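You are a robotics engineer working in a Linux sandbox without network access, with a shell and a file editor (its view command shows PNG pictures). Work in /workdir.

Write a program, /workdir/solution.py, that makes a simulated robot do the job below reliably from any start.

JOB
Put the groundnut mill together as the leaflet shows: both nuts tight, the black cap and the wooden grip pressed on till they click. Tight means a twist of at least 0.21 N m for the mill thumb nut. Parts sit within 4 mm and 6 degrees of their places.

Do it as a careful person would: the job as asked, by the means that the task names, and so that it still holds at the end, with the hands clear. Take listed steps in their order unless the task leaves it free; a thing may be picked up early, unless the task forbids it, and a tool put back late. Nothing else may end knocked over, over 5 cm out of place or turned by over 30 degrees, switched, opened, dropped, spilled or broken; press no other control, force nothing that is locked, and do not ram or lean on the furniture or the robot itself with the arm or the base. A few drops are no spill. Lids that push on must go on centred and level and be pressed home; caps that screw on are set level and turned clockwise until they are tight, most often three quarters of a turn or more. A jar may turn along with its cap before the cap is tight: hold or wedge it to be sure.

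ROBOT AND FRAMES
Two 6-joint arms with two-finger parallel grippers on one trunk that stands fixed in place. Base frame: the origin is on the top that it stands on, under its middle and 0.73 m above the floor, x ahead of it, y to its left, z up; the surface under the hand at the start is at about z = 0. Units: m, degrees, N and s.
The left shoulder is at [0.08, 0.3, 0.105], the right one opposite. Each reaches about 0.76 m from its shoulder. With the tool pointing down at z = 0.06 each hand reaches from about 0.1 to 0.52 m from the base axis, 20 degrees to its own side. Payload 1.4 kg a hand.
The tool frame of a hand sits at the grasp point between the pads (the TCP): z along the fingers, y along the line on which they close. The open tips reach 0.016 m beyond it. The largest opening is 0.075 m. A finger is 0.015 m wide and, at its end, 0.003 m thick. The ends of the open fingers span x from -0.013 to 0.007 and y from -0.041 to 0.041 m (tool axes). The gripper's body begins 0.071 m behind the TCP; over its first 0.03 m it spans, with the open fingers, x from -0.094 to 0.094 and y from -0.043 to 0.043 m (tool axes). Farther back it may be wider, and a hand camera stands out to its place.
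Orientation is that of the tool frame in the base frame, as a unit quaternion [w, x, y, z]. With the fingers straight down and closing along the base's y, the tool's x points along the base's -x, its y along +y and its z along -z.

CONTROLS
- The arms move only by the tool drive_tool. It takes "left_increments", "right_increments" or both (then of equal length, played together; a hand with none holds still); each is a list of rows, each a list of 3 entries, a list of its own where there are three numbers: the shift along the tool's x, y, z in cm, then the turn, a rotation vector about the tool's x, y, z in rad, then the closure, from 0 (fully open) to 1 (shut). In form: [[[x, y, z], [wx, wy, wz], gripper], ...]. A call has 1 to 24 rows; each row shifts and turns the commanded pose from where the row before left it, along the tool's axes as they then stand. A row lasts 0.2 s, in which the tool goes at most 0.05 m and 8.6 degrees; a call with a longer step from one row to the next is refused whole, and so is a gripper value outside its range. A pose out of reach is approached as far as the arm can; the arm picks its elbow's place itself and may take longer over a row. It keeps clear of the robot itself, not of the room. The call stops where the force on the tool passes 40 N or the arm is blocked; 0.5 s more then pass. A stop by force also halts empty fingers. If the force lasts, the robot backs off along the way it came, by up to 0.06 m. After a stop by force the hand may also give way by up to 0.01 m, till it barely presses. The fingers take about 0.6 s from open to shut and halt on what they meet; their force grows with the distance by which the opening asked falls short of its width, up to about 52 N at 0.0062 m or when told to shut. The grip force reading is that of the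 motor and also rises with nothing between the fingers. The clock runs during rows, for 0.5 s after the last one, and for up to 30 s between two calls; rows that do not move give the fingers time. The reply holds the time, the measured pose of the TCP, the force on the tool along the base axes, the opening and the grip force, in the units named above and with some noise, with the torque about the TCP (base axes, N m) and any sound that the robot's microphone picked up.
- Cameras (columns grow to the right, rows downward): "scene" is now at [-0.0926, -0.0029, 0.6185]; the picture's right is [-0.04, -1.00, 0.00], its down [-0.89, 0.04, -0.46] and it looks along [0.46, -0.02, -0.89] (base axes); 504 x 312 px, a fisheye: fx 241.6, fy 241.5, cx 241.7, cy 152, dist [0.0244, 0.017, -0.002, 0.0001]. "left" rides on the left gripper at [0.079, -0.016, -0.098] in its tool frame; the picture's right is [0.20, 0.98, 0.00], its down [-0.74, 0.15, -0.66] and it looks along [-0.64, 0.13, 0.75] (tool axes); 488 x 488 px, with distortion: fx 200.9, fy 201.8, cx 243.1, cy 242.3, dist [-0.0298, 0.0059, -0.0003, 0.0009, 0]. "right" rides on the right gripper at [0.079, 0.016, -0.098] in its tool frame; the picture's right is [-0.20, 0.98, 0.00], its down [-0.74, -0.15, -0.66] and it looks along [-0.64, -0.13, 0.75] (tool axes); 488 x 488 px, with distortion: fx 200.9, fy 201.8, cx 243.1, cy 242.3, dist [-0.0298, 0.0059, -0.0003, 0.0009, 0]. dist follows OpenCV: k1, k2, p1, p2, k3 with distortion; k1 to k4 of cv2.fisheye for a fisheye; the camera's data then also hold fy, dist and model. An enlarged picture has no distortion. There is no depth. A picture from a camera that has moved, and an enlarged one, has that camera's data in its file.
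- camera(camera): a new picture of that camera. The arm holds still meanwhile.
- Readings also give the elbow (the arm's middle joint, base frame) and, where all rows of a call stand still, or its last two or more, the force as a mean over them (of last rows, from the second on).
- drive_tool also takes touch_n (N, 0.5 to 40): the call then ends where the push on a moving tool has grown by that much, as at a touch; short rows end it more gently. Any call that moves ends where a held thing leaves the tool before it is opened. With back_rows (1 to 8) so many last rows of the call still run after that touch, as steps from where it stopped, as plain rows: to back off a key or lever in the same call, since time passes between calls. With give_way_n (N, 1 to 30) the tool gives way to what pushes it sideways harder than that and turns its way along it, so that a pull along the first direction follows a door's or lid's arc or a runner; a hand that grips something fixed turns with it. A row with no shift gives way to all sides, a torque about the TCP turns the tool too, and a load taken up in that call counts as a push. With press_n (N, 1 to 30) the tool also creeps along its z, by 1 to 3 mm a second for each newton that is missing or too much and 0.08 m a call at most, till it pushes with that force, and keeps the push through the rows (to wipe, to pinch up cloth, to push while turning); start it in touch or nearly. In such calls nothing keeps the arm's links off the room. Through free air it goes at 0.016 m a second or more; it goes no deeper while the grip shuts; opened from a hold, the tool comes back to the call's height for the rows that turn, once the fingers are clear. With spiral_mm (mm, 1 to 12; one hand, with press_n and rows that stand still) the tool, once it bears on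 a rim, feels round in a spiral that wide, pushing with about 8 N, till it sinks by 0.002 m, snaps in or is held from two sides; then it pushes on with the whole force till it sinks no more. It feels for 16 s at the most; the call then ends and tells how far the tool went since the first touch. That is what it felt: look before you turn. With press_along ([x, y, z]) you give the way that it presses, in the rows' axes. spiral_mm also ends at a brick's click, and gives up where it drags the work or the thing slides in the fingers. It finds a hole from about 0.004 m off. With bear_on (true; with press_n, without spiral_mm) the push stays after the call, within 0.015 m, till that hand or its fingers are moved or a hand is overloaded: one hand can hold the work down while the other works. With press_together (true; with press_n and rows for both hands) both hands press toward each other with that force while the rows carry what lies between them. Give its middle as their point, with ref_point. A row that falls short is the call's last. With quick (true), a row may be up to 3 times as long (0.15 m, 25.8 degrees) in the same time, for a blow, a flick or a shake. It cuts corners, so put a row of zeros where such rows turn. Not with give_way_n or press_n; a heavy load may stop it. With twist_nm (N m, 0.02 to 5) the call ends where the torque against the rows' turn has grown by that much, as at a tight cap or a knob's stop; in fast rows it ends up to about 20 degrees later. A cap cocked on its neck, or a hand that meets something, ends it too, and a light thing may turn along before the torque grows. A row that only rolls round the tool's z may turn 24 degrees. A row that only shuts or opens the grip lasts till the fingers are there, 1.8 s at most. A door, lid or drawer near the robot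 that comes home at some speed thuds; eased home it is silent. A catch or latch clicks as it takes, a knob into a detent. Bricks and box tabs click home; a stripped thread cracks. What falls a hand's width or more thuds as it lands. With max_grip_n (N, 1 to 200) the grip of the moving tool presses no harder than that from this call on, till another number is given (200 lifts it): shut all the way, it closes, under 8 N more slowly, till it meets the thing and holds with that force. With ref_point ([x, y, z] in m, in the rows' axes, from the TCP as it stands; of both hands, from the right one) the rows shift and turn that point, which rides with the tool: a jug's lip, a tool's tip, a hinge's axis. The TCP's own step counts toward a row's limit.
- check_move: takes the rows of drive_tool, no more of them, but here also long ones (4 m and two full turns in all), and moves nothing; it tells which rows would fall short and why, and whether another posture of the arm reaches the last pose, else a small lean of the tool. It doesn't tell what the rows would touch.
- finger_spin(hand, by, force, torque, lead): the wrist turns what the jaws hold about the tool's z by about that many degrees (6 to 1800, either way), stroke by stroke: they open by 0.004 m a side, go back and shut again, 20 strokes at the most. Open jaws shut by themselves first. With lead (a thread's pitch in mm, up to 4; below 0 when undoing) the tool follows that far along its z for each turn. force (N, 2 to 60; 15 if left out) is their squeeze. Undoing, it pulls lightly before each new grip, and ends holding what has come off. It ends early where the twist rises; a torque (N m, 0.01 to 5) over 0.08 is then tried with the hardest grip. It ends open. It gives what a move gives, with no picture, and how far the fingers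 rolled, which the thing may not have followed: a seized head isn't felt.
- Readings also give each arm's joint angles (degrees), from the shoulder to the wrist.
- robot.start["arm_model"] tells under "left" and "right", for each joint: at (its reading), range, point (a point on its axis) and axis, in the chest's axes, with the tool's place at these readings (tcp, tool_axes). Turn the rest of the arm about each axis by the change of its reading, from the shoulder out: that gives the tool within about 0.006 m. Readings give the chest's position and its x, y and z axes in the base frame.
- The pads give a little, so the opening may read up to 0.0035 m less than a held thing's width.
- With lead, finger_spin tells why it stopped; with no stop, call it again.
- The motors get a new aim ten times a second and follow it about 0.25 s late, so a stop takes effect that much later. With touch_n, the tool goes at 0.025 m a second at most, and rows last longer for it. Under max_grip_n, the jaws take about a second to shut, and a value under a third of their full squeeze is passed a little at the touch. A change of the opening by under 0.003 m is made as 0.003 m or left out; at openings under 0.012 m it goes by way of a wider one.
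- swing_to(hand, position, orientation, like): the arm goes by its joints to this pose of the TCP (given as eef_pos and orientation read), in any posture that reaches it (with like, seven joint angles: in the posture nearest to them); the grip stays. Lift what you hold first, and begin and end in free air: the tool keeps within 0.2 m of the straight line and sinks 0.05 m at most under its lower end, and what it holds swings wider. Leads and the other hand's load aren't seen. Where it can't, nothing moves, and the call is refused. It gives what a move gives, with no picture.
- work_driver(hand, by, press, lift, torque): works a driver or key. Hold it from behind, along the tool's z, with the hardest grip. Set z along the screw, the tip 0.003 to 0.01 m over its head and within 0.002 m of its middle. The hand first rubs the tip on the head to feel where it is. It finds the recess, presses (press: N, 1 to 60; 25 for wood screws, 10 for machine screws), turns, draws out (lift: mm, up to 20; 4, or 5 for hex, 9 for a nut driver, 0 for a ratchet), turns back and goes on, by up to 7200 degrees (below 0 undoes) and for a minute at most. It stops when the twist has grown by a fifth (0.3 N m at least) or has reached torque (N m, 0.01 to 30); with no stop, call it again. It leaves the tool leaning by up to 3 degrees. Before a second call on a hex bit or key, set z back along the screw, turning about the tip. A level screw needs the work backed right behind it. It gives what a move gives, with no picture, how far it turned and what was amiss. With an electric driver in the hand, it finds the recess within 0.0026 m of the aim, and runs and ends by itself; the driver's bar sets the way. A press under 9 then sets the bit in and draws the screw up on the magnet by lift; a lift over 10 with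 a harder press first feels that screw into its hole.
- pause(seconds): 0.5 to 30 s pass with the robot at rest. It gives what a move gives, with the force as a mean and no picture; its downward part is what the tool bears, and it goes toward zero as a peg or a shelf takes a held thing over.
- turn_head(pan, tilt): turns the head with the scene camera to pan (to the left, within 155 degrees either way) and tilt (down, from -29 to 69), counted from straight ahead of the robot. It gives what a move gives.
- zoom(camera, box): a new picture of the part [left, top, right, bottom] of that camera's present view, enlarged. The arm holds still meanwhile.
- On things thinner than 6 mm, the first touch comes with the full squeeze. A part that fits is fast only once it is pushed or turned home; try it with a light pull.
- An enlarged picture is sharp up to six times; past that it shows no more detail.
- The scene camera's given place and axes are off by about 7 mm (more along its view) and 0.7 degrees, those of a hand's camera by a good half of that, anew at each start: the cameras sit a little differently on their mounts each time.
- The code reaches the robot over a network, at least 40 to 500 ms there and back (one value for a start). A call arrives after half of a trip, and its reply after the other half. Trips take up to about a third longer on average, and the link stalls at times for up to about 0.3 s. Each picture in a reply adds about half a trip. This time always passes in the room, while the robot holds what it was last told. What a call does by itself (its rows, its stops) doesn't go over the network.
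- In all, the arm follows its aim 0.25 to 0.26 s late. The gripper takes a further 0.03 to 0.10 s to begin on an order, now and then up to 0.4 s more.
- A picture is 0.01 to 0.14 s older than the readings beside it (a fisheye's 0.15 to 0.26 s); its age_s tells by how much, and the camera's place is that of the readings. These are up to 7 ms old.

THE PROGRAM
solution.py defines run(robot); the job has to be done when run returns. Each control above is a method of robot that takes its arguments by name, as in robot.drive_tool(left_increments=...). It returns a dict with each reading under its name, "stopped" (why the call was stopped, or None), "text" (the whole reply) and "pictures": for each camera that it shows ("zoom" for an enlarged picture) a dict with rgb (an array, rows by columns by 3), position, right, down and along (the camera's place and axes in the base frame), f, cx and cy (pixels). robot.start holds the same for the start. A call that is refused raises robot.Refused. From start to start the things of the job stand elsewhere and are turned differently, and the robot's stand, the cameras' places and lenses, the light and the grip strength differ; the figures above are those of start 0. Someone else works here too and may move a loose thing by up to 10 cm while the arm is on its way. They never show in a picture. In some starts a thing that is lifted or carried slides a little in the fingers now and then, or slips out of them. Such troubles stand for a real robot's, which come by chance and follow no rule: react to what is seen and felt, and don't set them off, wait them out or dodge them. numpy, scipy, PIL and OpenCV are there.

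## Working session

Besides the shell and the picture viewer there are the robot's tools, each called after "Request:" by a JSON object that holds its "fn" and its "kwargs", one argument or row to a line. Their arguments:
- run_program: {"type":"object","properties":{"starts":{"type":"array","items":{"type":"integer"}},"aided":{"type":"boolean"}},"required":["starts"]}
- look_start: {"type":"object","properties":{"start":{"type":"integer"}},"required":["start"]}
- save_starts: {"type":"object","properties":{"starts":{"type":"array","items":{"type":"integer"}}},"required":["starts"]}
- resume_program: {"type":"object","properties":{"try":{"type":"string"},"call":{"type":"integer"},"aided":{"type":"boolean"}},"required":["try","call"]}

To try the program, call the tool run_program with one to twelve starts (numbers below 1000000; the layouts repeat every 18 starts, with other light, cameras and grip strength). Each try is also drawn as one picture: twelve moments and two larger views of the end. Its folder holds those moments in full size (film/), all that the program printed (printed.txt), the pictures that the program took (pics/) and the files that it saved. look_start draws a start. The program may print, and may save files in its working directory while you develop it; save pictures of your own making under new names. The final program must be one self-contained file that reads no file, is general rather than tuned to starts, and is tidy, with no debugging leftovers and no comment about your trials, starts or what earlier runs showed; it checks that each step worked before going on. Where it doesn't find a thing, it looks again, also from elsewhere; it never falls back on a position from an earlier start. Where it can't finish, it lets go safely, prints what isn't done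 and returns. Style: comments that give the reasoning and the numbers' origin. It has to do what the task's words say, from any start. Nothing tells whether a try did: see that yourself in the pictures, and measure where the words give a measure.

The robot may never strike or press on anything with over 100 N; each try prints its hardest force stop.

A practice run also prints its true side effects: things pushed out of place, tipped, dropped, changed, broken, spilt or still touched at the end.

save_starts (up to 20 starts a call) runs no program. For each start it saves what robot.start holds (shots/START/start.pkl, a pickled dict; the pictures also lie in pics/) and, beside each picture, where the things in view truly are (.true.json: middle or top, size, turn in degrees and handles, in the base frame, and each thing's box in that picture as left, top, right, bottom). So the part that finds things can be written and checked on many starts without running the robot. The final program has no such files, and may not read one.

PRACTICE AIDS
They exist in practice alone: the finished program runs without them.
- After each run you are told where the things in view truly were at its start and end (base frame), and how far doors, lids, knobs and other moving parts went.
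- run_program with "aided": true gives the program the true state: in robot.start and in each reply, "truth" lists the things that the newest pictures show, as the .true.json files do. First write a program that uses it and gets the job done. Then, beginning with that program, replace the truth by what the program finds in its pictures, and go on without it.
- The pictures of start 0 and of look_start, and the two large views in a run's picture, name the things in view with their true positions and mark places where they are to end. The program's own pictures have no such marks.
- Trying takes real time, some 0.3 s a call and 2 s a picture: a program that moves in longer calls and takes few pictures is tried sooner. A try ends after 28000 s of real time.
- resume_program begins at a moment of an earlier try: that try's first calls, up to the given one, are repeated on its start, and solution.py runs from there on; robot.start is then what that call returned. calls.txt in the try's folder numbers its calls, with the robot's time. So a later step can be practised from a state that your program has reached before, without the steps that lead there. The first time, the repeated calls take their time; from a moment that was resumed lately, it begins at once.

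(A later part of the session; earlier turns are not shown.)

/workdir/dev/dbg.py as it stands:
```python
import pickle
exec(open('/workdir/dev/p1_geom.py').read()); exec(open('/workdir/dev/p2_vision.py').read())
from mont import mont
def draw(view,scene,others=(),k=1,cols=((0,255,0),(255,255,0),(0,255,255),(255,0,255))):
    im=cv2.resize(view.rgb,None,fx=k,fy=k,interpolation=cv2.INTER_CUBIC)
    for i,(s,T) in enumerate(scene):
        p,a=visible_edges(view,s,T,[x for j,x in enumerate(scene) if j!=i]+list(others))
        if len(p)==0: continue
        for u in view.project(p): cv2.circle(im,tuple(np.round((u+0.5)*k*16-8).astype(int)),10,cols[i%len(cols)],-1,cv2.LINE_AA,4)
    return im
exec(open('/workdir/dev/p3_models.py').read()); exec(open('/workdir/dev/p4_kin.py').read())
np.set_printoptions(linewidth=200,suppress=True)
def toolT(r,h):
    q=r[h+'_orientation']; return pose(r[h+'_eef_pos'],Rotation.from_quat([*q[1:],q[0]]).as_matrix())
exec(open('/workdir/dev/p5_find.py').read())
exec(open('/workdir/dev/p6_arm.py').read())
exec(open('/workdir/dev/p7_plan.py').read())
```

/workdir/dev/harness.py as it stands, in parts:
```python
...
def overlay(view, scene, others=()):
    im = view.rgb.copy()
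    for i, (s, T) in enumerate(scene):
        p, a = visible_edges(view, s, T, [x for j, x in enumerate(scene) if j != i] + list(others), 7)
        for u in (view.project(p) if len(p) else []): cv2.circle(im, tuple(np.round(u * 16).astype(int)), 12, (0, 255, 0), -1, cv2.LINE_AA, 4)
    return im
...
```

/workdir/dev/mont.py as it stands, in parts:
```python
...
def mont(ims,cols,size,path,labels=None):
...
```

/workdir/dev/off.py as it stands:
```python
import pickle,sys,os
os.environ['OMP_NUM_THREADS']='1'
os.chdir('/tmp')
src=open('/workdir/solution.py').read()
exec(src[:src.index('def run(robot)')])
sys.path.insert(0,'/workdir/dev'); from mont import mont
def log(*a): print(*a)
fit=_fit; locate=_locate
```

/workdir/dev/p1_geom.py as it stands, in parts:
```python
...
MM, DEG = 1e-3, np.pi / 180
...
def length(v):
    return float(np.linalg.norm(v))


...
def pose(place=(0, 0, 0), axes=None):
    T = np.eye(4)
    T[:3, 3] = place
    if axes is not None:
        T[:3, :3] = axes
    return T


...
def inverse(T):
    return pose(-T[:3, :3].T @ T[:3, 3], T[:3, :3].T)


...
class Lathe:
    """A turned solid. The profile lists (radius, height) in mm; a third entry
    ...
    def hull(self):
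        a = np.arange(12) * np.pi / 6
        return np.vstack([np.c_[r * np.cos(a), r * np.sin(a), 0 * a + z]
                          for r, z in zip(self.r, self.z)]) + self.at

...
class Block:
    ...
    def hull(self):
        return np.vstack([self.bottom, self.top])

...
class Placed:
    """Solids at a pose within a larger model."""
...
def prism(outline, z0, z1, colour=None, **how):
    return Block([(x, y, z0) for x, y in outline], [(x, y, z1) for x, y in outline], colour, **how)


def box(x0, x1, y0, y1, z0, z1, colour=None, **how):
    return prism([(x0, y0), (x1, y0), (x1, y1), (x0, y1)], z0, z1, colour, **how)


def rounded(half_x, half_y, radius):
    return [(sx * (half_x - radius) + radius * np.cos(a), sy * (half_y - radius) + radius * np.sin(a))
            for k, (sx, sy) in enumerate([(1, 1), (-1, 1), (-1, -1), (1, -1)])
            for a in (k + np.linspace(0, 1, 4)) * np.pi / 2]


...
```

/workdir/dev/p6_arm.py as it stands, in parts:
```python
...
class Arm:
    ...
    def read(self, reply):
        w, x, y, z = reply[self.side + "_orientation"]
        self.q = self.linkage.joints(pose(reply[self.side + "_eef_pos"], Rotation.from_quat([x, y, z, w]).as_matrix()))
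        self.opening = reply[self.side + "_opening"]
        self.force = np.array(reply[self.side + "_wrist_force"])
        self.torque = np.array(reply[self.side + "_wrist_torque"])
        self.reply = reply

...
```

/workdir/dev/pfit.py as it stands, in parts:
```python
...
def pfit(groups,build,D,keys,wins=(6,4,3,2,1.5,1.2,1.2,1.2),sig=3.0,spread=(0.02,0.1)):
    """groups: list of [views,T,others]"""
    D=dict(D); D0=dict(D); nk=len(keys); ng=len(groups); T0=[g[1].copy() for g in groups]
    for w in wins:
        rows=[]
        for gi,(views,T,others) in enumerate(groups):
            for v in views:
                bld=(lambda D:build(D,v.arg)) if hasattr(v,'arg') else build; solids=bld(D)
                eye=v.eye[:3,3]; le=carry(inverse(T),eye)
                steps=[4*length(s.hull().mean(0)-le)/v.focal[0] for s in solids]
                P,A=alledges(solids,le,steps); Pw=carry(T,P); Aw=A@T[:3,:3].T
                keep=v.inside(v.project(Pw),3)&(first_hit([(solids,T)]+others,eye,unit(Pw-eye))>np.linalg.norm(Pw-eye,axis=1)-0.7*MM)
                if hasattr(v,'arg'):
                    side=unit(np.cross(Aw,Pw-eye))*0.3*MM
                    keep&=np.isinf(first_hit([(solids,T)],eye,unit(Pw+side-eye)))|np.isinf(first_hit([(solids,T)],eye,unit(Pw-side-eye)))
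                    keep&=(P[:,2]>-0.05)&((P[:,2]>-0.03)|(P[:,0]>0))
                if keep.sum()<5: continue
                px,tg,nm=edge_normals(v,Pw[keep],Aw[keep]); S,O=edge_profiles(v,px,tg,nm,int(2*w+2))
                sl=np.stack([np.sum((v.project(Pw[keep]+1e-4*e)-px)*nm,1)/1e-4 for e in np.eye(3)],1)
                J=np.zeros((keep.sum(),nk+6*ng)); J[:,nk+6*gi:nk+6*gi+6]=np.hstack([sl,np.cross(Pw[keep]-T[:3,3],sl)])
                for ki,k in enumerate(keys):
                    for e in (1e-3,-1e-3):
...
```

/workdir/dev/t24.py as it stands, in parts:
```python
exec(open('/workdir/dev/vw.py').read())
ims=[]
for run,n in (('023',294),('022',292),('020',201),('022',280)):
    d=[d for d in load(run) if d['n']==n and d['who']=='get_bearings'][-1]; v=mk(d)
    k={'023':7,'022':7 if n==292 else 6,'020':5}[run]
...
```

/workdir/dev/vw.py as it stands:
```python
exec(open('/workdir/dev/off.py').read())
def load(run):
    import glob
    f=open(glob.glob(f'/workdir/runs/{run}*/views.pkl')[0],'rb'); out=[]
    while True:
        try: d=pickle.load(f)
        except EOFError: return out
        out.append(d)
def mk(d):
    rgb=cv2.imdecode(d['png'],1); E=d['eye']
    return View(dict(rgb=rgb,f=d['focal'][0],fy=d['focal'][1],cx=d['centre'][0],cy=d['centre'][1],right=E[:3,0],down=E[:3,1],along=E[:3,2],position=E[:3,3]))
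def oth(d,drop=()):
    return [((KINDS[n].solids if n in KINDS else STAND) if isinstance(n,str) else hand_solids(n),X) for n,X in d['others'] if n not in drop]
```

View /tmp/m.png

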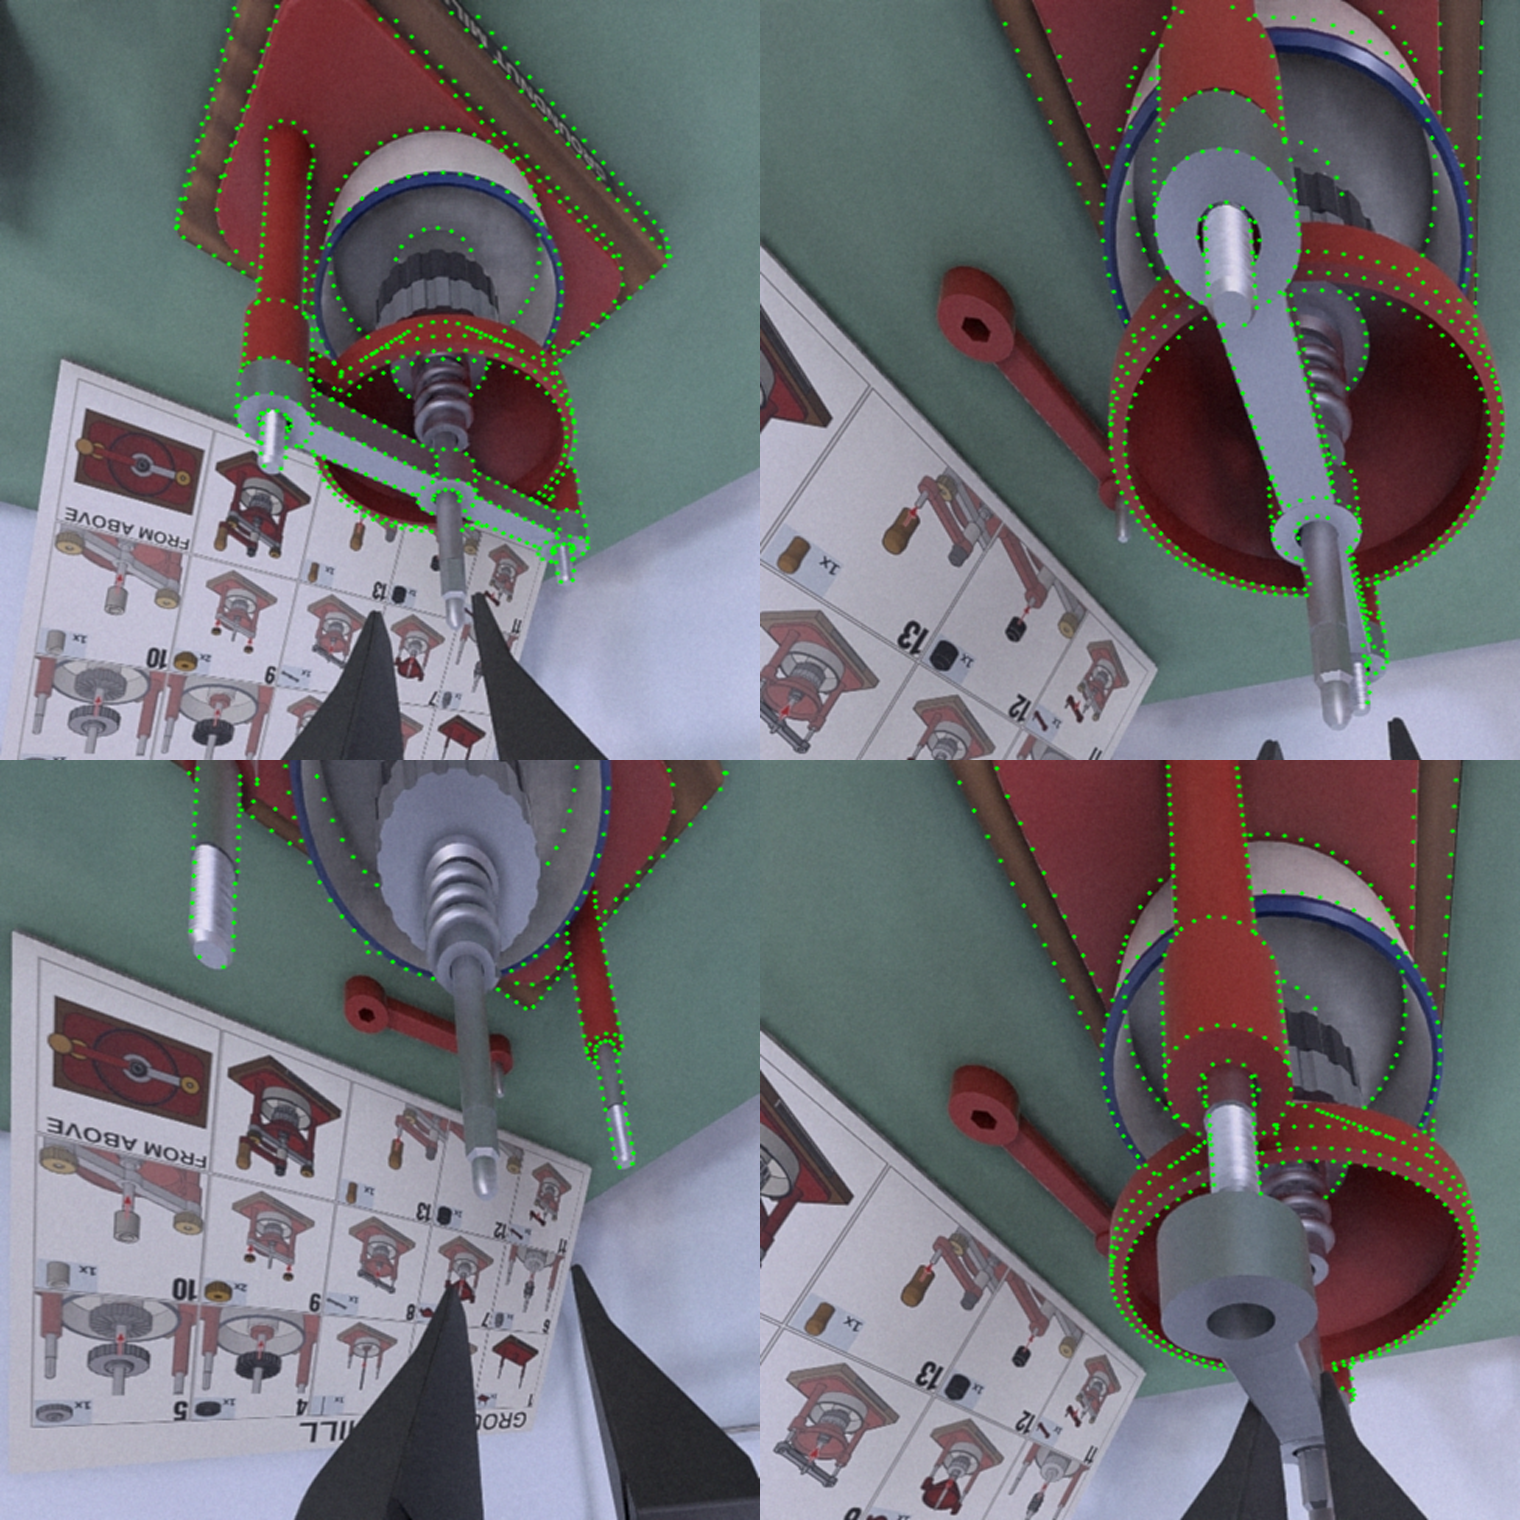

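```bash
cd /workdir/dev; cat > t25.py <<'E'
exec(open('/workdir/dev/vw.py').read())
src=open('/workdir/dev/pfit.py').read().split('\n',1)[1]
src=src.replace("steps=[4*length(s.hull().mean(0)-le)/v.focal[0] for s in solids]","steps=[6/v.focal[0] for s in solids]").replace("if hasattr(v,'arg'):\n                    side","if False:\n                    side")
exec(src)
D=dict(bx=100,by=65,b0=1,b1=19.5,px=90,py=52,pr=18,pz=30,fl=9.2,flz=38,post=7.8,postz=120,up=4.2,thz=151.5,th=3.8,ch=1.0,
 w0=51,w1=57,wz=32.7,wi=55.9,wiz=33.8,wf=49,wfz=5.3,hub=18.9,hubz=24,
 h0=23,h1=53,h1z=42,h2z=48,hi=49.6,hi0=20.5,er=11,e0=26.5,e1=52,eb=5.2,
 bw=6.8,bz0=1,bz1=13,br=12,brz=14,bb=5.2,bm=5.6,mr=12,boss=13.8,bossz=62)
for k in ('wa','wb','ha','hb','hc','bc'): D[k+'x']=D[k+'y']=0
def build(D,arg):
    g=type('o',(),D); bowl,hop,bri=arg
    S=[box(-g.bx,g.bx,-g.by,g.by,g.b0,g.b1),prism(rounded(g.px,g.py,g.pr),g.b1,g.pz,posts=False),
       Lathe([(g.boss,g.pz),(g.boss,g.bossz-1,0),(g.boss-1,g.bossz),(6.9,g.bossz),(5.3,60.4),(5.3,30,0)])]
    for e in(-72,72): S+=[Lathe([(g.fl,g.pz),(g.post,g.flz,0),(g.post,g.postz),(0,g.postz)],(e,0)),Lathe([(g.up,g.postz),(g.up,g.thz,0),(g.th,g.thz+.1,0),(g.th,178-g.ch,0),(g.th-g.ch,178),(0,178)],(e,0))]
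    at=lambda k,z: pose(np.array([D[k+'x'],D[k+'y'],z])*MM)
    if bowl: S.append(Placed([Lathe([(g.w0,0),(g.w1,g.wz),(g.w1+1.5,g.wz+1.6,0),(g.w1+.5,g.wz+3.2,0),(g.wi,g.wiz),(g.wf,g.wfz),(g.hub,g.wfz),(g.hub,g.hubz),(15.1,g.hubz),(15.1,0)])],at(bowl,30)))
    if hop:
        H=[Lathe([(g.h0,0),(g.h1,g.h1z),(g.h1,g.h2z),(g.hi,g.h2z),(g.hi0,0)])]
        for e in(-1,1): H+=[Lathe([(g.eb,g.e0),(g.er,g.e0),(g.er,g.e1),(g.eb,g.e1),(g.eb,g.e0+.1,0)],(e*72,0)),box(*sorted([e*51,e*62]),-5.4,5.4,35,46)]
        S.append(Placed(H,at(hop,94)))
    if bri:
        B=[box(-62,-10,-g.bw,g.bw,g.bz0,g.bz1),box(10,62,-g.bw,g.bw,g.bz0,g.bz1)]+[Lathe([(r,0),(r,g.brz),(b,g.brz),(b,0)],(x,0)) for x,b,r in((-72,g.bb,g.br),(0,g.bm,g.mr),(72,g.bb,g.br))]
        S.append(Placed(B,at(bri,146)))
    return S
G=[]
for run,pick in (('015',lambda n:(None,)*3 if n<47 else None),('019',lambda n:('wa',None,None)),('020',lambda n:('wb',None,None) if n<285 else None),('022',lambda n:('wb','hb',None) if 231<n<288 else ('wb','hc','bc') if n==292 else None),('023',lambda n:('wb','hc','bc'))):
    last=None
    for d in {d['n']:d for d in load(run) if d['who']=='get_bearings'}.values():
        a=pick(d['n']); rel=inverse(d['T'])@d['eye']
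        if a is None or last is not None and length((rel-last)[:3,3])<0.012: continue
        last=rel; v=mk(d); v.arg=a
        o=[(s,X) for (nm,X),(s,_) in zip(d['others'],oth(d)) if not (nm in('bowl','hopper','bridge') and a[('bowl','hopper','bridge').index(nm)]) and length(X[:2,3]-d['T'][:2,3])<0.25]
        G.append([[v],d['T'].copy(),o])
print(len(G))
keys=[k for k in D if k not in('pz',)]
D=pfit(G,build,D,keys,wins=(4,3,2,1.5,1.2,1.2),sig=2.0)
pickle.dump((D,[(g[0][0].arg,g[1]) for g in G]),open('/tmp/D.pkl','wb'))
mont([overlay(g[0][0],[(build(D,g[0][0].arg),g[1])],g[2]) for g in (G[0],G[4],G[-6],G[-3])],2,700,'/tmp/m.png',['']*4)
E
time python t25.py
```

```text
33
bx=99.50(0.10) by=64.76(0.07) b0=3.53(0.43) b1=20.69(0.16) px=89.80(0.09) py=51.30(0.06) pr=18.27(0.33) fl=9.35(0.12) flz=37.70(1.47) post=7.72(0.03) postz=120.32(0.12) up=4.48(0.03) thz=152.45(0.62) th=3.93(0.03) ch=0.94(0.07) w0=50.93(0.09) w1=52.82(0.08) wz=34.34(0.20) wi=56.46(0.05) wiz=33.37(0.15) wf=48.29(0.10) wfz=3.66(0.25) hub=18.53(0.08) hubz=22.33(0.29) h0=22.14(0.25) h1=52.91(0.06) h1z=45.78(0.15) h2z=45.82(0.14) hi=49.26(0.07) hi0=20.97(0.11) er=10.94(0.06) e0=25.86(0.35) e1=51.86(0.22) eb=5.23(0.14) bw=7.09(0.07) bz0=0.47(0.23) bz1=13.16(0.18) br=12.05(0.09) brz=13.88(0.18) bb=5.28(0.16) bm=5.86(0.17) mr=12.17(0.10) boss=14.87(0.11) bossz=61.09(0.25) wax=1.60(0.09) way=-0.03(0.10) wbx=1.60(0.06) wby=0.17(0.07) hax=0.00(2.00) hay=0.00(2.00) hbx=-0.46(0.15) hby=0.43(0.10) hcx=-0.41(0.15) hcy=0.36(0.12) bcx=0.92(0.18) bcy=-0.10(0.13) support [0.6  0.63 0.66 0.61 0.67 0.68 0.7  0.69 0.75 0.72 0.69 0.75 0.69 0.68 0.63 0.67 0.75 0.72 0.68 0.75 0.63 0.62 0.62 0.62 0.63 0.63 0.72 0.68 0.71 0.75 0.64 0.76 0.73]
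real	0m46.842s
user	0m46.030s
sys	0m0.207s
```

```bash
cd /workdir; ls; wc -l dev/*.py; cat dev/build.sh
```

```text
__pycache__
dev
pics
runs
shots
solution.py
start0
    17 dev/dbg.py
    47 dev/exp2.py
    16 dev/exp3.py
    16 dev/expA.py
    21 dev/expB.py
    20 dev/expC.py
    37 dev/explib.py
   111 dev/harness.py
    34 dev/kin0.py
    10 dev/main_dev.py
    27 dev/main_x.py
     9 dev/models0.py
    10 dev/mont.py
     8 dev/off.py
   263 dev/p1_geom.py
   179 dev/p2_vision.py
    92 dev/p3_models.py
    89 dev/p4_kin.py
   137 dev/p5_find.py
   166 dev/p6_arm.py
   166 dev/p7_plan.py
   251 dev/p8_table.py
   381 dev/p9_job.py
    45 dev/pfit.py
    11 dev/s1.py
     2 dev/s10.py
    26 dev/s11.py
    18 dev/s12.py
    13 dev/s2.py
     5 dev/s3.py
    17 dev/s4.py
    16 dev/s5.py
    10 dev/s6.py
    36 dev/s7.py
     7 dev/s8.py
    19 dev/s9.py
    10 dev/t1.py
     6 dev/t10.py
    14 dev/t11.py
     6 dev/t12.py
    38 dev/t13.py
    13 dev/t2.py
    18 dev/t20.py
    18 dev/t21.py
     8 dev/t22.py
    13 dev/t23.py
    10 dev/t24.py
    38 dev/t25.py
    24 dev/t3.py
    27 dev/t4.py
    38 dev/t5.py
    20 dev/t6.py
     9 dev/t7.py
    14 dev/t8.py
    28 dev/t9.py
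    13 dev/vw.py
  2697 total
#!/bin/bash
cd /workdir/dev; cat p1_geom.py p2_vision.py p3_models.py p4_kin.py p5_find.py p6_arm.py p7_plan.py p8_table.py p9_job.py $(ls pa_*.py 2>/dev/null) harness.py ${1:-main_dev.py} > ../solution.py; python -m py_compile ../solution.py
```

```bash
cd /workdir/dev; cat p1_geom.py p2_vision.py
```

```text
import numpy as np
import cv2
from scipy.optimize import least_squares
from scipy.sparse.csgraph import dijkstra
from scipy.spatial import ConvexHull, cKDTree
from scipy.spatial.transform import Rotation

# ----------------------------------------------------------------------------
# Poses are 4 x 4 matrices. Lengths are metres; MM and DEG make numbers legible.
# ----------------------------------------------------------------------------
MM, DEG = 1e-3, np.pi / 180
UP = np.array([0.0, 0.0, 1.0])


def unit(v):
    v = np.asarray(v, float)
    return v / np.maximum(np.linalg.norm(v, axis=-1, keepdims=True), 1e-12)


def length(v):
    return float(np.linalg.norm(v))


def wrap(angle, period=2 * np.pi):
    return (angle + period / 2) % period - period / 2


def turn(vector):
    return cv2.Rodrigues(np.asarray(vector, float))[0]


def turn_of(matrix):
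    return Rotation.from_matrix(matrix[:3, :3]).as_rotvec()


def pose(place=(0, 0, 0), axes=None):
    T = np.eye(4)
    T[:3, 3] = place
    if axes is not None:
        T[:3, :3] = axes
    return T


def upright(place, yaw=0.0):
    return pose(place, turn(UP * yaw))


def inverse(T):
    return pose(-T[:3, :3].T @ T[:3, 3], T[:3, :3].T)


def carry(T, points):
    return np.asarray(points, float) @ T[:3, :3].T + T[:3, 3]


def shifted(T, by):
    return pose(T[:3, 3] + by, T[:3, :3])


def turned_about(T, vector, point):
    R = turn(vector)
    return pose(R @ (T[:3, 3] - point) + point, R @ T[:3, :3])


def yaw_of(T):
    return float(np.arctan2(T[1, 0], T[0, 0]))


def angle_between(a, b):
    return float(np.arctan2(length(np.cross(a, b)), np.dot(a, b)))


def swing(a, b):
    """The shortest turn that takes direction a to direction b."""
    return unit(np.cross(a, b)) * angle_between(a, b)


def around(points, margin):
    """The points, each moved by a margin in all six directions."""
    return np.vstack([points + margin * way for way in np.vstack([np.eye(3), -np.eye(3)])])


def blend(A, B, share):
    return pose(A[:3, 3] + share * (B[:3, 3] - A[:3, 3]),
                A[:3, :3] @ turn(share * turn_of(inverse(A) @ B)))


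# ----------------------------------------------------------------------------
# Solids. Each gives what a ray meets first, and points on its edges as seen
# from an eye, `spacing` radians apart.
# ----------------------------------------------------------------------------
def line_points(a, b, step):
    n = max(int(round(length(b - a) / step)), 1)
    share = (np.arange(n)[:, None] + 0.5) / n
    return a + share * (b - a), np.tile(unit(b - a), (n, 1))


class Lathe:
    """A turned solid. The profile lists (radius, height) in mm; a third entry
    of 0 marks a rounded corner, which shows no edge of its own."""

    def __init__(self, profile, at=(0, 0), colour=None, outline=True):
        self.r = np.array([p[0] for p in profile]) * MM
        self.z = np.array([p[1] for p in profile]) * MM
        self.sharp = [len(p) < 3 or p[2] for p in profile]
        self.at = np.array([at[0], at[1], 0]) * MM
        self.colour, self.outline = colour, outline

    def hull(self):
        a = np.arange(12) * np.pi / 6
        return np.vstack([np.c_[r * np.cos(a), r * np.sin(a), 0 * a + z]
                          for r, z in zip(self.r, self.z)]) + self.at

    def skin(self, step):
        rings = []
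        for r0, z0, r1, z1 in zip(self.r, self.z, self.r[1:], self.z[1:]):
            for share in np.linspace(0, 1, int(np.hypot(r1 - r0, z1 - z0) / step) + 2):
                r, z = r0 + share * (r1 - r0), z0 + share * (z1 - z0)
                a = np.linspace(0, 2 * np.pi, int(2 * np.pi * r / step) + 3)[1:]
                rings.append(np.c_[r * np.cos(a), r * np.sin(a), 0 * a + z])
        return np.vstack(rings) + self.at

    def edges(self, eye, spacing):
        found, step = [], spacing * length(self.at + self.z.mean() * UP - eye)
        for r, z, sharp in zip(self.r, self.z, self.sharp):
            if sharp and r > 0:
                n = max(int(2 * np.pi * r / step), 12)
                a = (np.arange(n) + 0.5) * 2 * np.pi / n
                found.append((np.c_[r * np.cos(a), r * np.sin(a), 0 * a + z] + self.at,
                              np.c_[-np.sin(a), np.cos(a), 0 * a]))
        e = eye - self.at
        for r0, z0, r1, z1 in zip(self.r, self.z, self.r[1:], self.z[1:]):
            if z1 <= z0 or not self.outline:
                continue  # flats and bores have no outline
            # A cone's outline is where its tangent plane holds the eye.
            c = (r0 + (r1 - r0) * (e[2] - z0) / (z1 - z0)) / max(np.hypot(e[0], e[1]), 1e-9)
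            if abs(c) < 1:
                for a in np.arctan2(e[1], e[0]) + np.array([-1, 1]) * np.arccos(c):
                    out = np.array([np.cos(a), np.sin(a), 0])
                    found.append(line_points(self.at + r0 * out + z0 * UP,
                                             self.at + r1 * out + z1 * UP, step))
        return found

    def hit(self, origin, rays):
        """Distance along each unit ray to the surface (inf for a miss)."""
        o = origin - self.at
        best = np.full(len(rays), np.inf)
        dz, flat = rays[:, 2], rays[:, 0] ** 2 + rays[:, 1] ** 2
        across, start = rays[:, :2] @ o[:2], o[0] ** 2 + o[1] ** 2
        with np.errstate(all="ignore"):
            for r0, z0, r1, z1 in zip(self.r, self.z, self.r[1:], self.z[1:]):
                if z0 == z1:
                    t = (z0 - o[2]) / dz
                    rr = start + 2 * t * across + t * t * flat
                    ok = (t > 0) & (rr >= min(r0, r1) ** 2) & (rr <= max(r0, r1) ** 2)
                    best = np.where(ok & (t < best), t, best)
                    continue
                k = (r1 - r0) / (z1 - z0)
                m = r0 + k * (o[2] - z0)
                a, b = flat - (k * dz) ** 2, across - m * k * dz
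                root = np.sqrt(b * b - a * (start - m * m))
                for t in ((-b - root) / a, (-b + root) / a):
                    z = o[2] + t * dz
                    ok = (t > 0) & (z >= min(z0, z1)) & (z <= max(z0, z1))
                    best = np.where(ok & (t < best), t, best)
        return best


class Block:
    """A convex solid between two polygons with corresponding corners (mm)."""

    def __init__(self, bottom, top, colour=None, posts=True):
        self.bottom, self.top = np.array(bottom, float) * MM, np.array(top, float) * MM
        self.colour, self.posts = colour, posts
        b, t, n = self.bottom, self.top, len(bottom)
        faces = [b[:3], t[:3]] + [(b[i], b[(i + 1) % n], t[i]) for i in range(n)]
        normals = unit([np.cross(f[1] - f[0], f[2] - f[0]) for f in faces])
        inward = np.array([f[0] for f in faces]) - self.hull().mean(0)
        self.normals = normals * np.sign(np.sum(normals * inward, 1))[:, None]
        self.limits = (self.hull() @ self.normals.T).max(0)

    def hull(self):
        return np.vstack([self.bottom, self.top])

    def skin(self, step):
        middle = self.top.mean(0)
        rings = []
        for a, b in ((self.bottom, self.top), (self.top, 0 * self.top + middle)):
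            count = int(np.linalg.norm(b - a, axis=1).max() / step) + 2
            rings += [a + share * (b - a) for share in np.linspace(0, 1, count)]
        return np.vstack([np.linspace(p, q, int(length(q - p) / step) + 2)
                          for ring in rings for p, q in zip(ring, np.roll(ring, 1, 0))])

    def edges(self, eye, spacing):
        b, t, n, step = self.bottom, self.top, len(self.top), spacing * length(self.hull().mean(0) - eye)
        lines = [(ring[i], ring[(i + 1) % n]) for ring in (b, t) for i in range(n)]
        if self.posts:
            lines += list(zip(b, t))
        return [line_points(p, q, step) for p, q in lines]

    def hit(self, origin, rays):
        speed = rays @ self.normals.T
        with np.errstate(all="ignore"):
            t = (self.limits - self.normals @ origin) / speed
        enter = np.where(speed < 0, t, -np.inf).max(1)
        leave = np.where(speed > 0, t, np.inf).min(1)
        return np.where((enter < leave) & (enter > 0), enter, np.inf)


class Placed:
    """Solids at a pose within a larger model."""

    def __init__(self, solids, T):
        self.solids, self.T = solids, T

    def hull(self):
        return carry(self.T, hull_of(self.solids))

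    def edges(self, eye, spacing):
        return [(carry(self.T, points), along @ self.T[:3, :3].T) for solid in self.solids
                for points, along in solid.edges(carry(inverse(self.T), eye), spacing)]

    def hit(self, origin, rays):
        return first_hit([(self.solids, self.T)], origin, rays)


def prism(outline, z0, z1, colour=None, **how):
    return Block([(x, y, z0) for x, y in outline], [(x, y, z1) for x, y in outline], colour, **how)


def box(x0, x1, y0, y1, z0, z1, colour=None, **how):
    return prism([(x0, y0), (x1, y0), (x1, y1), (x0, y1)], z0, z1, colour, **how)


def rounded(half_x, half_y, radius):
    return [(sx * (half_x - radius) + radius * np.cos(a), sy * (half_y - radius) + radius * np.sin(a))
            for k, (sx, sy) in enumerate([(1, 1), (-1, 1), (-1, -1), (1, -1)])
            for a in (k + np.linspace(0, 1, 4)) * np.pi / 2]


def hexagon(flats, at=(0, 0)):
    a = np.arange(6) * np.pi / 3
    return np.c_[np.cos(a), np.sin(a)] * flats / np.sqrt(3) + at


def first_hit(scene, eye, rays):
    """Distance along rays to a scene, which is a list of (solids, pose)."""
    best = np.full(len(rays), np.inf)
    for solids, T in scene:
        origin, local = carry(inverse(T), eye), rays @ T[:3, :3]
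        for solid in solids:
            best = np.minimum(best, solid.hit(origin, local))
    return best


def hull_of(solids):
    return np.vstack([solid.hull() for solid in solids])


def skin_of(solids, step):
    """Points on the solids' surfaces, about one to a cube of side `step`."""
    points = np.vstack([solid.skin(step) for solid in solids])
    return points[np.unique(np.round(points / (0.7 * step)), axis=0, return_index=True)[1]]


# ----------------------------------------------------------------------------
# Pictures, and fitting a model's edges to them.
# ----------------------------------------------------------------------------
class View:
    """A picture with its camera. eye is the camera's pose (right, down, along)."""

    def __init__(self, picture, eye=None):
        self.rgb = np.asarray(picture["rgb"])
        self.height, self.width = self.rgb.shape[:2]
        self.focal = np.array([picture["f"], picture.get("fy", picture["f"])], float)
        self.centre = np.array([picture["cx"], picture["cy"]], float)
        self.model, self.dist = picture.get("model"), picture.get("dist")
        axes = np.array([picture["right"], picture["down"], picture["along"]], float).T
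        u, _, vt = np.linalg.svd(axes)
        self.eye = pose(picture["position"], u @ vt) if eye is None else eye
        # Logarithms make an edge as strong in shade as in bright light.
        self.log = cv2.GaussianBlur(np.log(self.rgb.astype(np.float32) + 12), (0, 0), 0.8)

    def project(self, points):
        c = carry(inverse(self.eye), np.atleast_2d(points))
        xy = c[..., :2] / np.maximum(c[..., 2:], 1e-3)
        rr = np.sum(xy * xy, -1, keepdims=True) if self.model else None
        if self.model == "fisheye":
            a = np.arctan(np.sqrt(rr))
            xy = unit(xy) * a * (1 + sum(k * a ** (2 * i + 2) for i, k in enumerate(self.dist)))
        elif self.model:
            k1, k2, p1, p2 = self.dist[:4]
            x, y, rr = xy[:, :1], xy[:, 1:], np.minimum(rr, 4.0)
            xy = xy * (1 + k1 * rr + k2 * rr * rr) + np.hstack(
                [2 * p1 * x * y + p2 * (rr + 2 * x * x), p1 * (rr + 2 * y * y) + 2 * p2 * x * y])
        return xy * self.focal + self.centre

    def inside(self, pixels, margin=0):
        return np.all((pixels >= margin) & (pixels <= np.array([self.width, self.height]) - 1 - margin), -1)

    def box_around(self, points):
        """A square box for zoom that holds the points, as far as the picture goes."""
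        pixels = np.clip(self.project(points), 0, [self.width, self.height])
        side = int(np.clip(np.ptp(pixels, axis=0).max(), 84, self.height))  # 84 px: six times enlarged
        corner = (pixels.min(0) + pixels.max(0) - side) / 2
        left, top = np.clip(corner, 0, [self.width - side, self.height - side]).astype(int).tolist()
        return [left, top, left + side, top + side]

    def pick(self, image, pixels, beyond):
        """The image's values at the nearest pixels; `beyond` outside of it."""
        column = np.clip(pixels[..., 0] + 0.5, 0, self.width - 1).astype(int)
        row = np.clip(pixels[..., 1] + 0.5, 0, self.height - 1).astype(int)
        return np.where(self.inside(pixels), image[row, column], beyond)

    def sample(self, image, pixels):
        pixels = np.asarray(pixels, np.float32)
        return cv2.remap(image, pixels[..., 0], pixels[..., 1], cv2.INTER_LINEAR,
                         borderMode=cv2.BORDER_REPLICATE)


def visible_edges(view, solids, T, others, spacing=5.0):
    """Points on the edges that the view shows of a model at T, with their
    directions, about `spacing` pixels apart."""
    eye = view.eye[:3, 3]
    local_eye = carry(inverse(T), eye)
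    found = [edge for solid in solids for edge in solid.edges(local_eye, spacing / view.focal[0])]
    points = carry(T, np.vstack([p for p, _ in found]))
    along = np.vstack([d for _, d in found]) @ T[:3, :3].T
    keep = view.inside(view.project(points), 3) & ((points - eye) @ view.eye[:3, 2] > 0.02)
    points, along = points[keep], along[keep]
    far = np.linalg.norm(points - eye, axis=1)
    keep = first_hit([(solids, T)] + list(others), eye, unit(points - eye)) > far - 0.7 * MM
    return points[keep], along[keep]


def edge_normals(view, points, along):
    pixels = view.project(points)
    tangent = unit(view.project(points + 0.2 * MM * along) - pixels)
    return pixels, tangent, np.c_[-tangent[:, 1], tangent[:, 0]]


def edge_profiles(view, pixels, tangent, normal, reach):
    """How much like an edge (0 to 1) the picture is at each whole pixel up to
    `reach` along each normal, and that edge's offset to a fraction of a pixel."""
    offsets = np.arange(-reach - 2, reach + 3, dtype=float)
    line = pixels[:, None] + offsets[None, :, None] * normal[:, None]
    strips = [view.sample(view.log, line + s * tangent[:, None]) for s in (-1.5, 0, 1.5)]
    mean = sum(strips) / 3
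    across = np.linalg.norm(mean[:, 2:] - mean[:, :-2], axis=2) / 2
    lengthwise = np.linalg.norm(strips[2] - strips[0], axis=2)[:, 2:-2] / 3
    left, mid, right = across[:, :-2], across[:, 1:-1], across[:, 2:]
    peak = (mid > left) & (mid >= right)
    fine = offsets[2:-2] + np.where(peak, (right - left) / (2 * (2 * mid - left - right) + 1e-9), 0)
    # Sensor grain gives slopes of about 0.015 a pixel; clear edges 0.05 and more.
    strength = mid ** 2 / (mid ** 2 + 0.04 ** 2 + (2 * lengthwise) ** 2)
    return np.where(peak, strength, 0), fine


def fit(views, solids, T, others=(), spread=(5 * MM, 3 * DEG), prior=None, reach=4 * MM, pivot=None):
    """Moves the model from T until its edges lie on the pictures' edges.

    Each edge point is drawn to the picture's edges within a window that
    narrows from `reach` to about a pixel. `spread` is how far the model may
    plausibly be from `prior`: shift and turn, each one number or one for each
    axis of the frame, about `pivot` (else the model's middle). Returns the pose, the share of the edges that the
    pictures bear out, and the covariance (shift, turn) about the model's middle."""
    prior = T if prior is None else prior
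    hull = hull_of(solids)
    middle = (hull.min(0) + hull.max(0)) / 2 if pivot is None else pivot
    stiffness = np.diag(1 / np.r_[np.ones(3) * spread[0], np.ones(3) * spread[1]] ** 2)
    support, H = 0.0, stiffness
    for stage in range(7):
        gathered = []
        centre = carry(T, middle)
        for view in views:
            points, along = visible_edges(view, solids, T, others)
            if len(points) < 5:
                continue
            pixels, tangent, normal = edge_normals(view, points, along)
            scale = view.focal[0] / length(points.mean(0) - view.eye[:3, 3])
            window = max(reach * scale * 0.55 ** stage if stage < 5 else 0, 1.2)
            strength, offset = edge_profiles(view, pixels, tangent, normal, int(min(2 * window + 2, 60)))
            slope = np.stack([np.sum((view.project(points + 1e-4 * e) - pixels) * normal, 1) / 1e-4
                              for e in np.eye(3)], 1)
            gathered.append((np.hstack([slope, np.cross(points - centre, slope)]), strength, offset, window))
        if not gathered:
            return T, 0.0, np.linalg.inv(stiffness)
        away = np.r_[centre - carry(prior, middle), turn_of(T @ inverse(prior))]
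        step = np.zeros(6)
        for _ in range(5):
            H, g, borne = stiffness.copy(), -stiffness @ (away + step), []
            for J, strength, offset, window in gathered:
                miss = offset - (J @ step)[:, None]
                pull = strength * np.exp(-0.5 * (miss / window) ** 2)
                total = pull.sum(1) + 0.15  # the 0.15 stands for "no edge here"
                # Neighbouring points err alike, so each counts as 2 px off at best.
                weight = pull.sum(1) / total / (4 + window ** 2)
                H += J.T @ (J * weight[:, None])
                g += J.T @ ((pull * miss).sum(1) / total / (4 + window ** 2))
                borne.append(pull.max(1))
            step += np.linalg.solve(H, g)
        support = float(np.concatenate(borne).mean())
        T = shifted(turned_about(T, step[3:], centre), step[:3])
    return T, support, np.linalg.inv(H)


def edge_support(view, solids, T, others):
    """The share of a model's visible edges that the picture shows where they should be."""
    points, along = visible_edges(view, solids, T, others)
    if len(points) < 5:
        return 0.0
    return float(edge_profiles(view, *edge_normals(view, points, along), 2)[0].max(1).mean())


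def slide_to_edges(view, solids, T, others, reach):
    """Slides the model across the view, by up to `reach`, to where its edges
    match best. Returns the pose there and the match (0 to 1)."""
    depth = (carry(T, hull_of(solids).mean(0)) - view.eye[:3, 3]) @ view.eye[:3, 2]
    points, along = visible_edges(view, solids, T, others, spacing=8)
    if len(points) < 8:
        return T, 0.0
    pixels, _, normal = edge_normals(view, points, along)
    span = reach * view.focal[0] / depth
    stride = max(span / 24, 1.0)
    soft = cv2.GaussianBlur(view.log, (0, 0), 0.7 * stride)
    slopes = [cv2.Sobel(soft, -1, 1 - i, i) * (stride + 1) / 16 for i in (0, 1)]
    steps = np.arange(-span, span + stride / 2, stride)
    shifts = np.stack(np.meshgrid(steps, steps), -1).reshape(-1, 2)
    at = pixels + shifts[:, None]
    gx, gy = (view.sample(slope, at) for slope in slopes)
    across = np.sum((gx * normal[:, :1] + gy * normal[:, 1:]) ** 2, 2)
    lengthwise = np.sum((gy * normal[:, :1] - gx * normal[:, 1:]) ** 2, 2)
    match = (across / (across + 0.04 ** 2 + 4 * lengthwise)).mean(1)
    best = int(np.argmax(match))
    return shifted(T, view.eye[:3, :2] @ (shifts[best] * depth / view.focal)), float(match[best])


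def locate(view, solids, T, others, spread, reach, pivot=None):
    """Fits a model that may be up to `reach` from T. Returns its pose and support."""
    starts = (T, slide_to_edges(view, solids, T, others, reach)[0])
    return max((fit([view], solids, start, others, spread, T, 3 * MM, pivot)[:2] for start in starts),
               key=lambda f: f[1])
```

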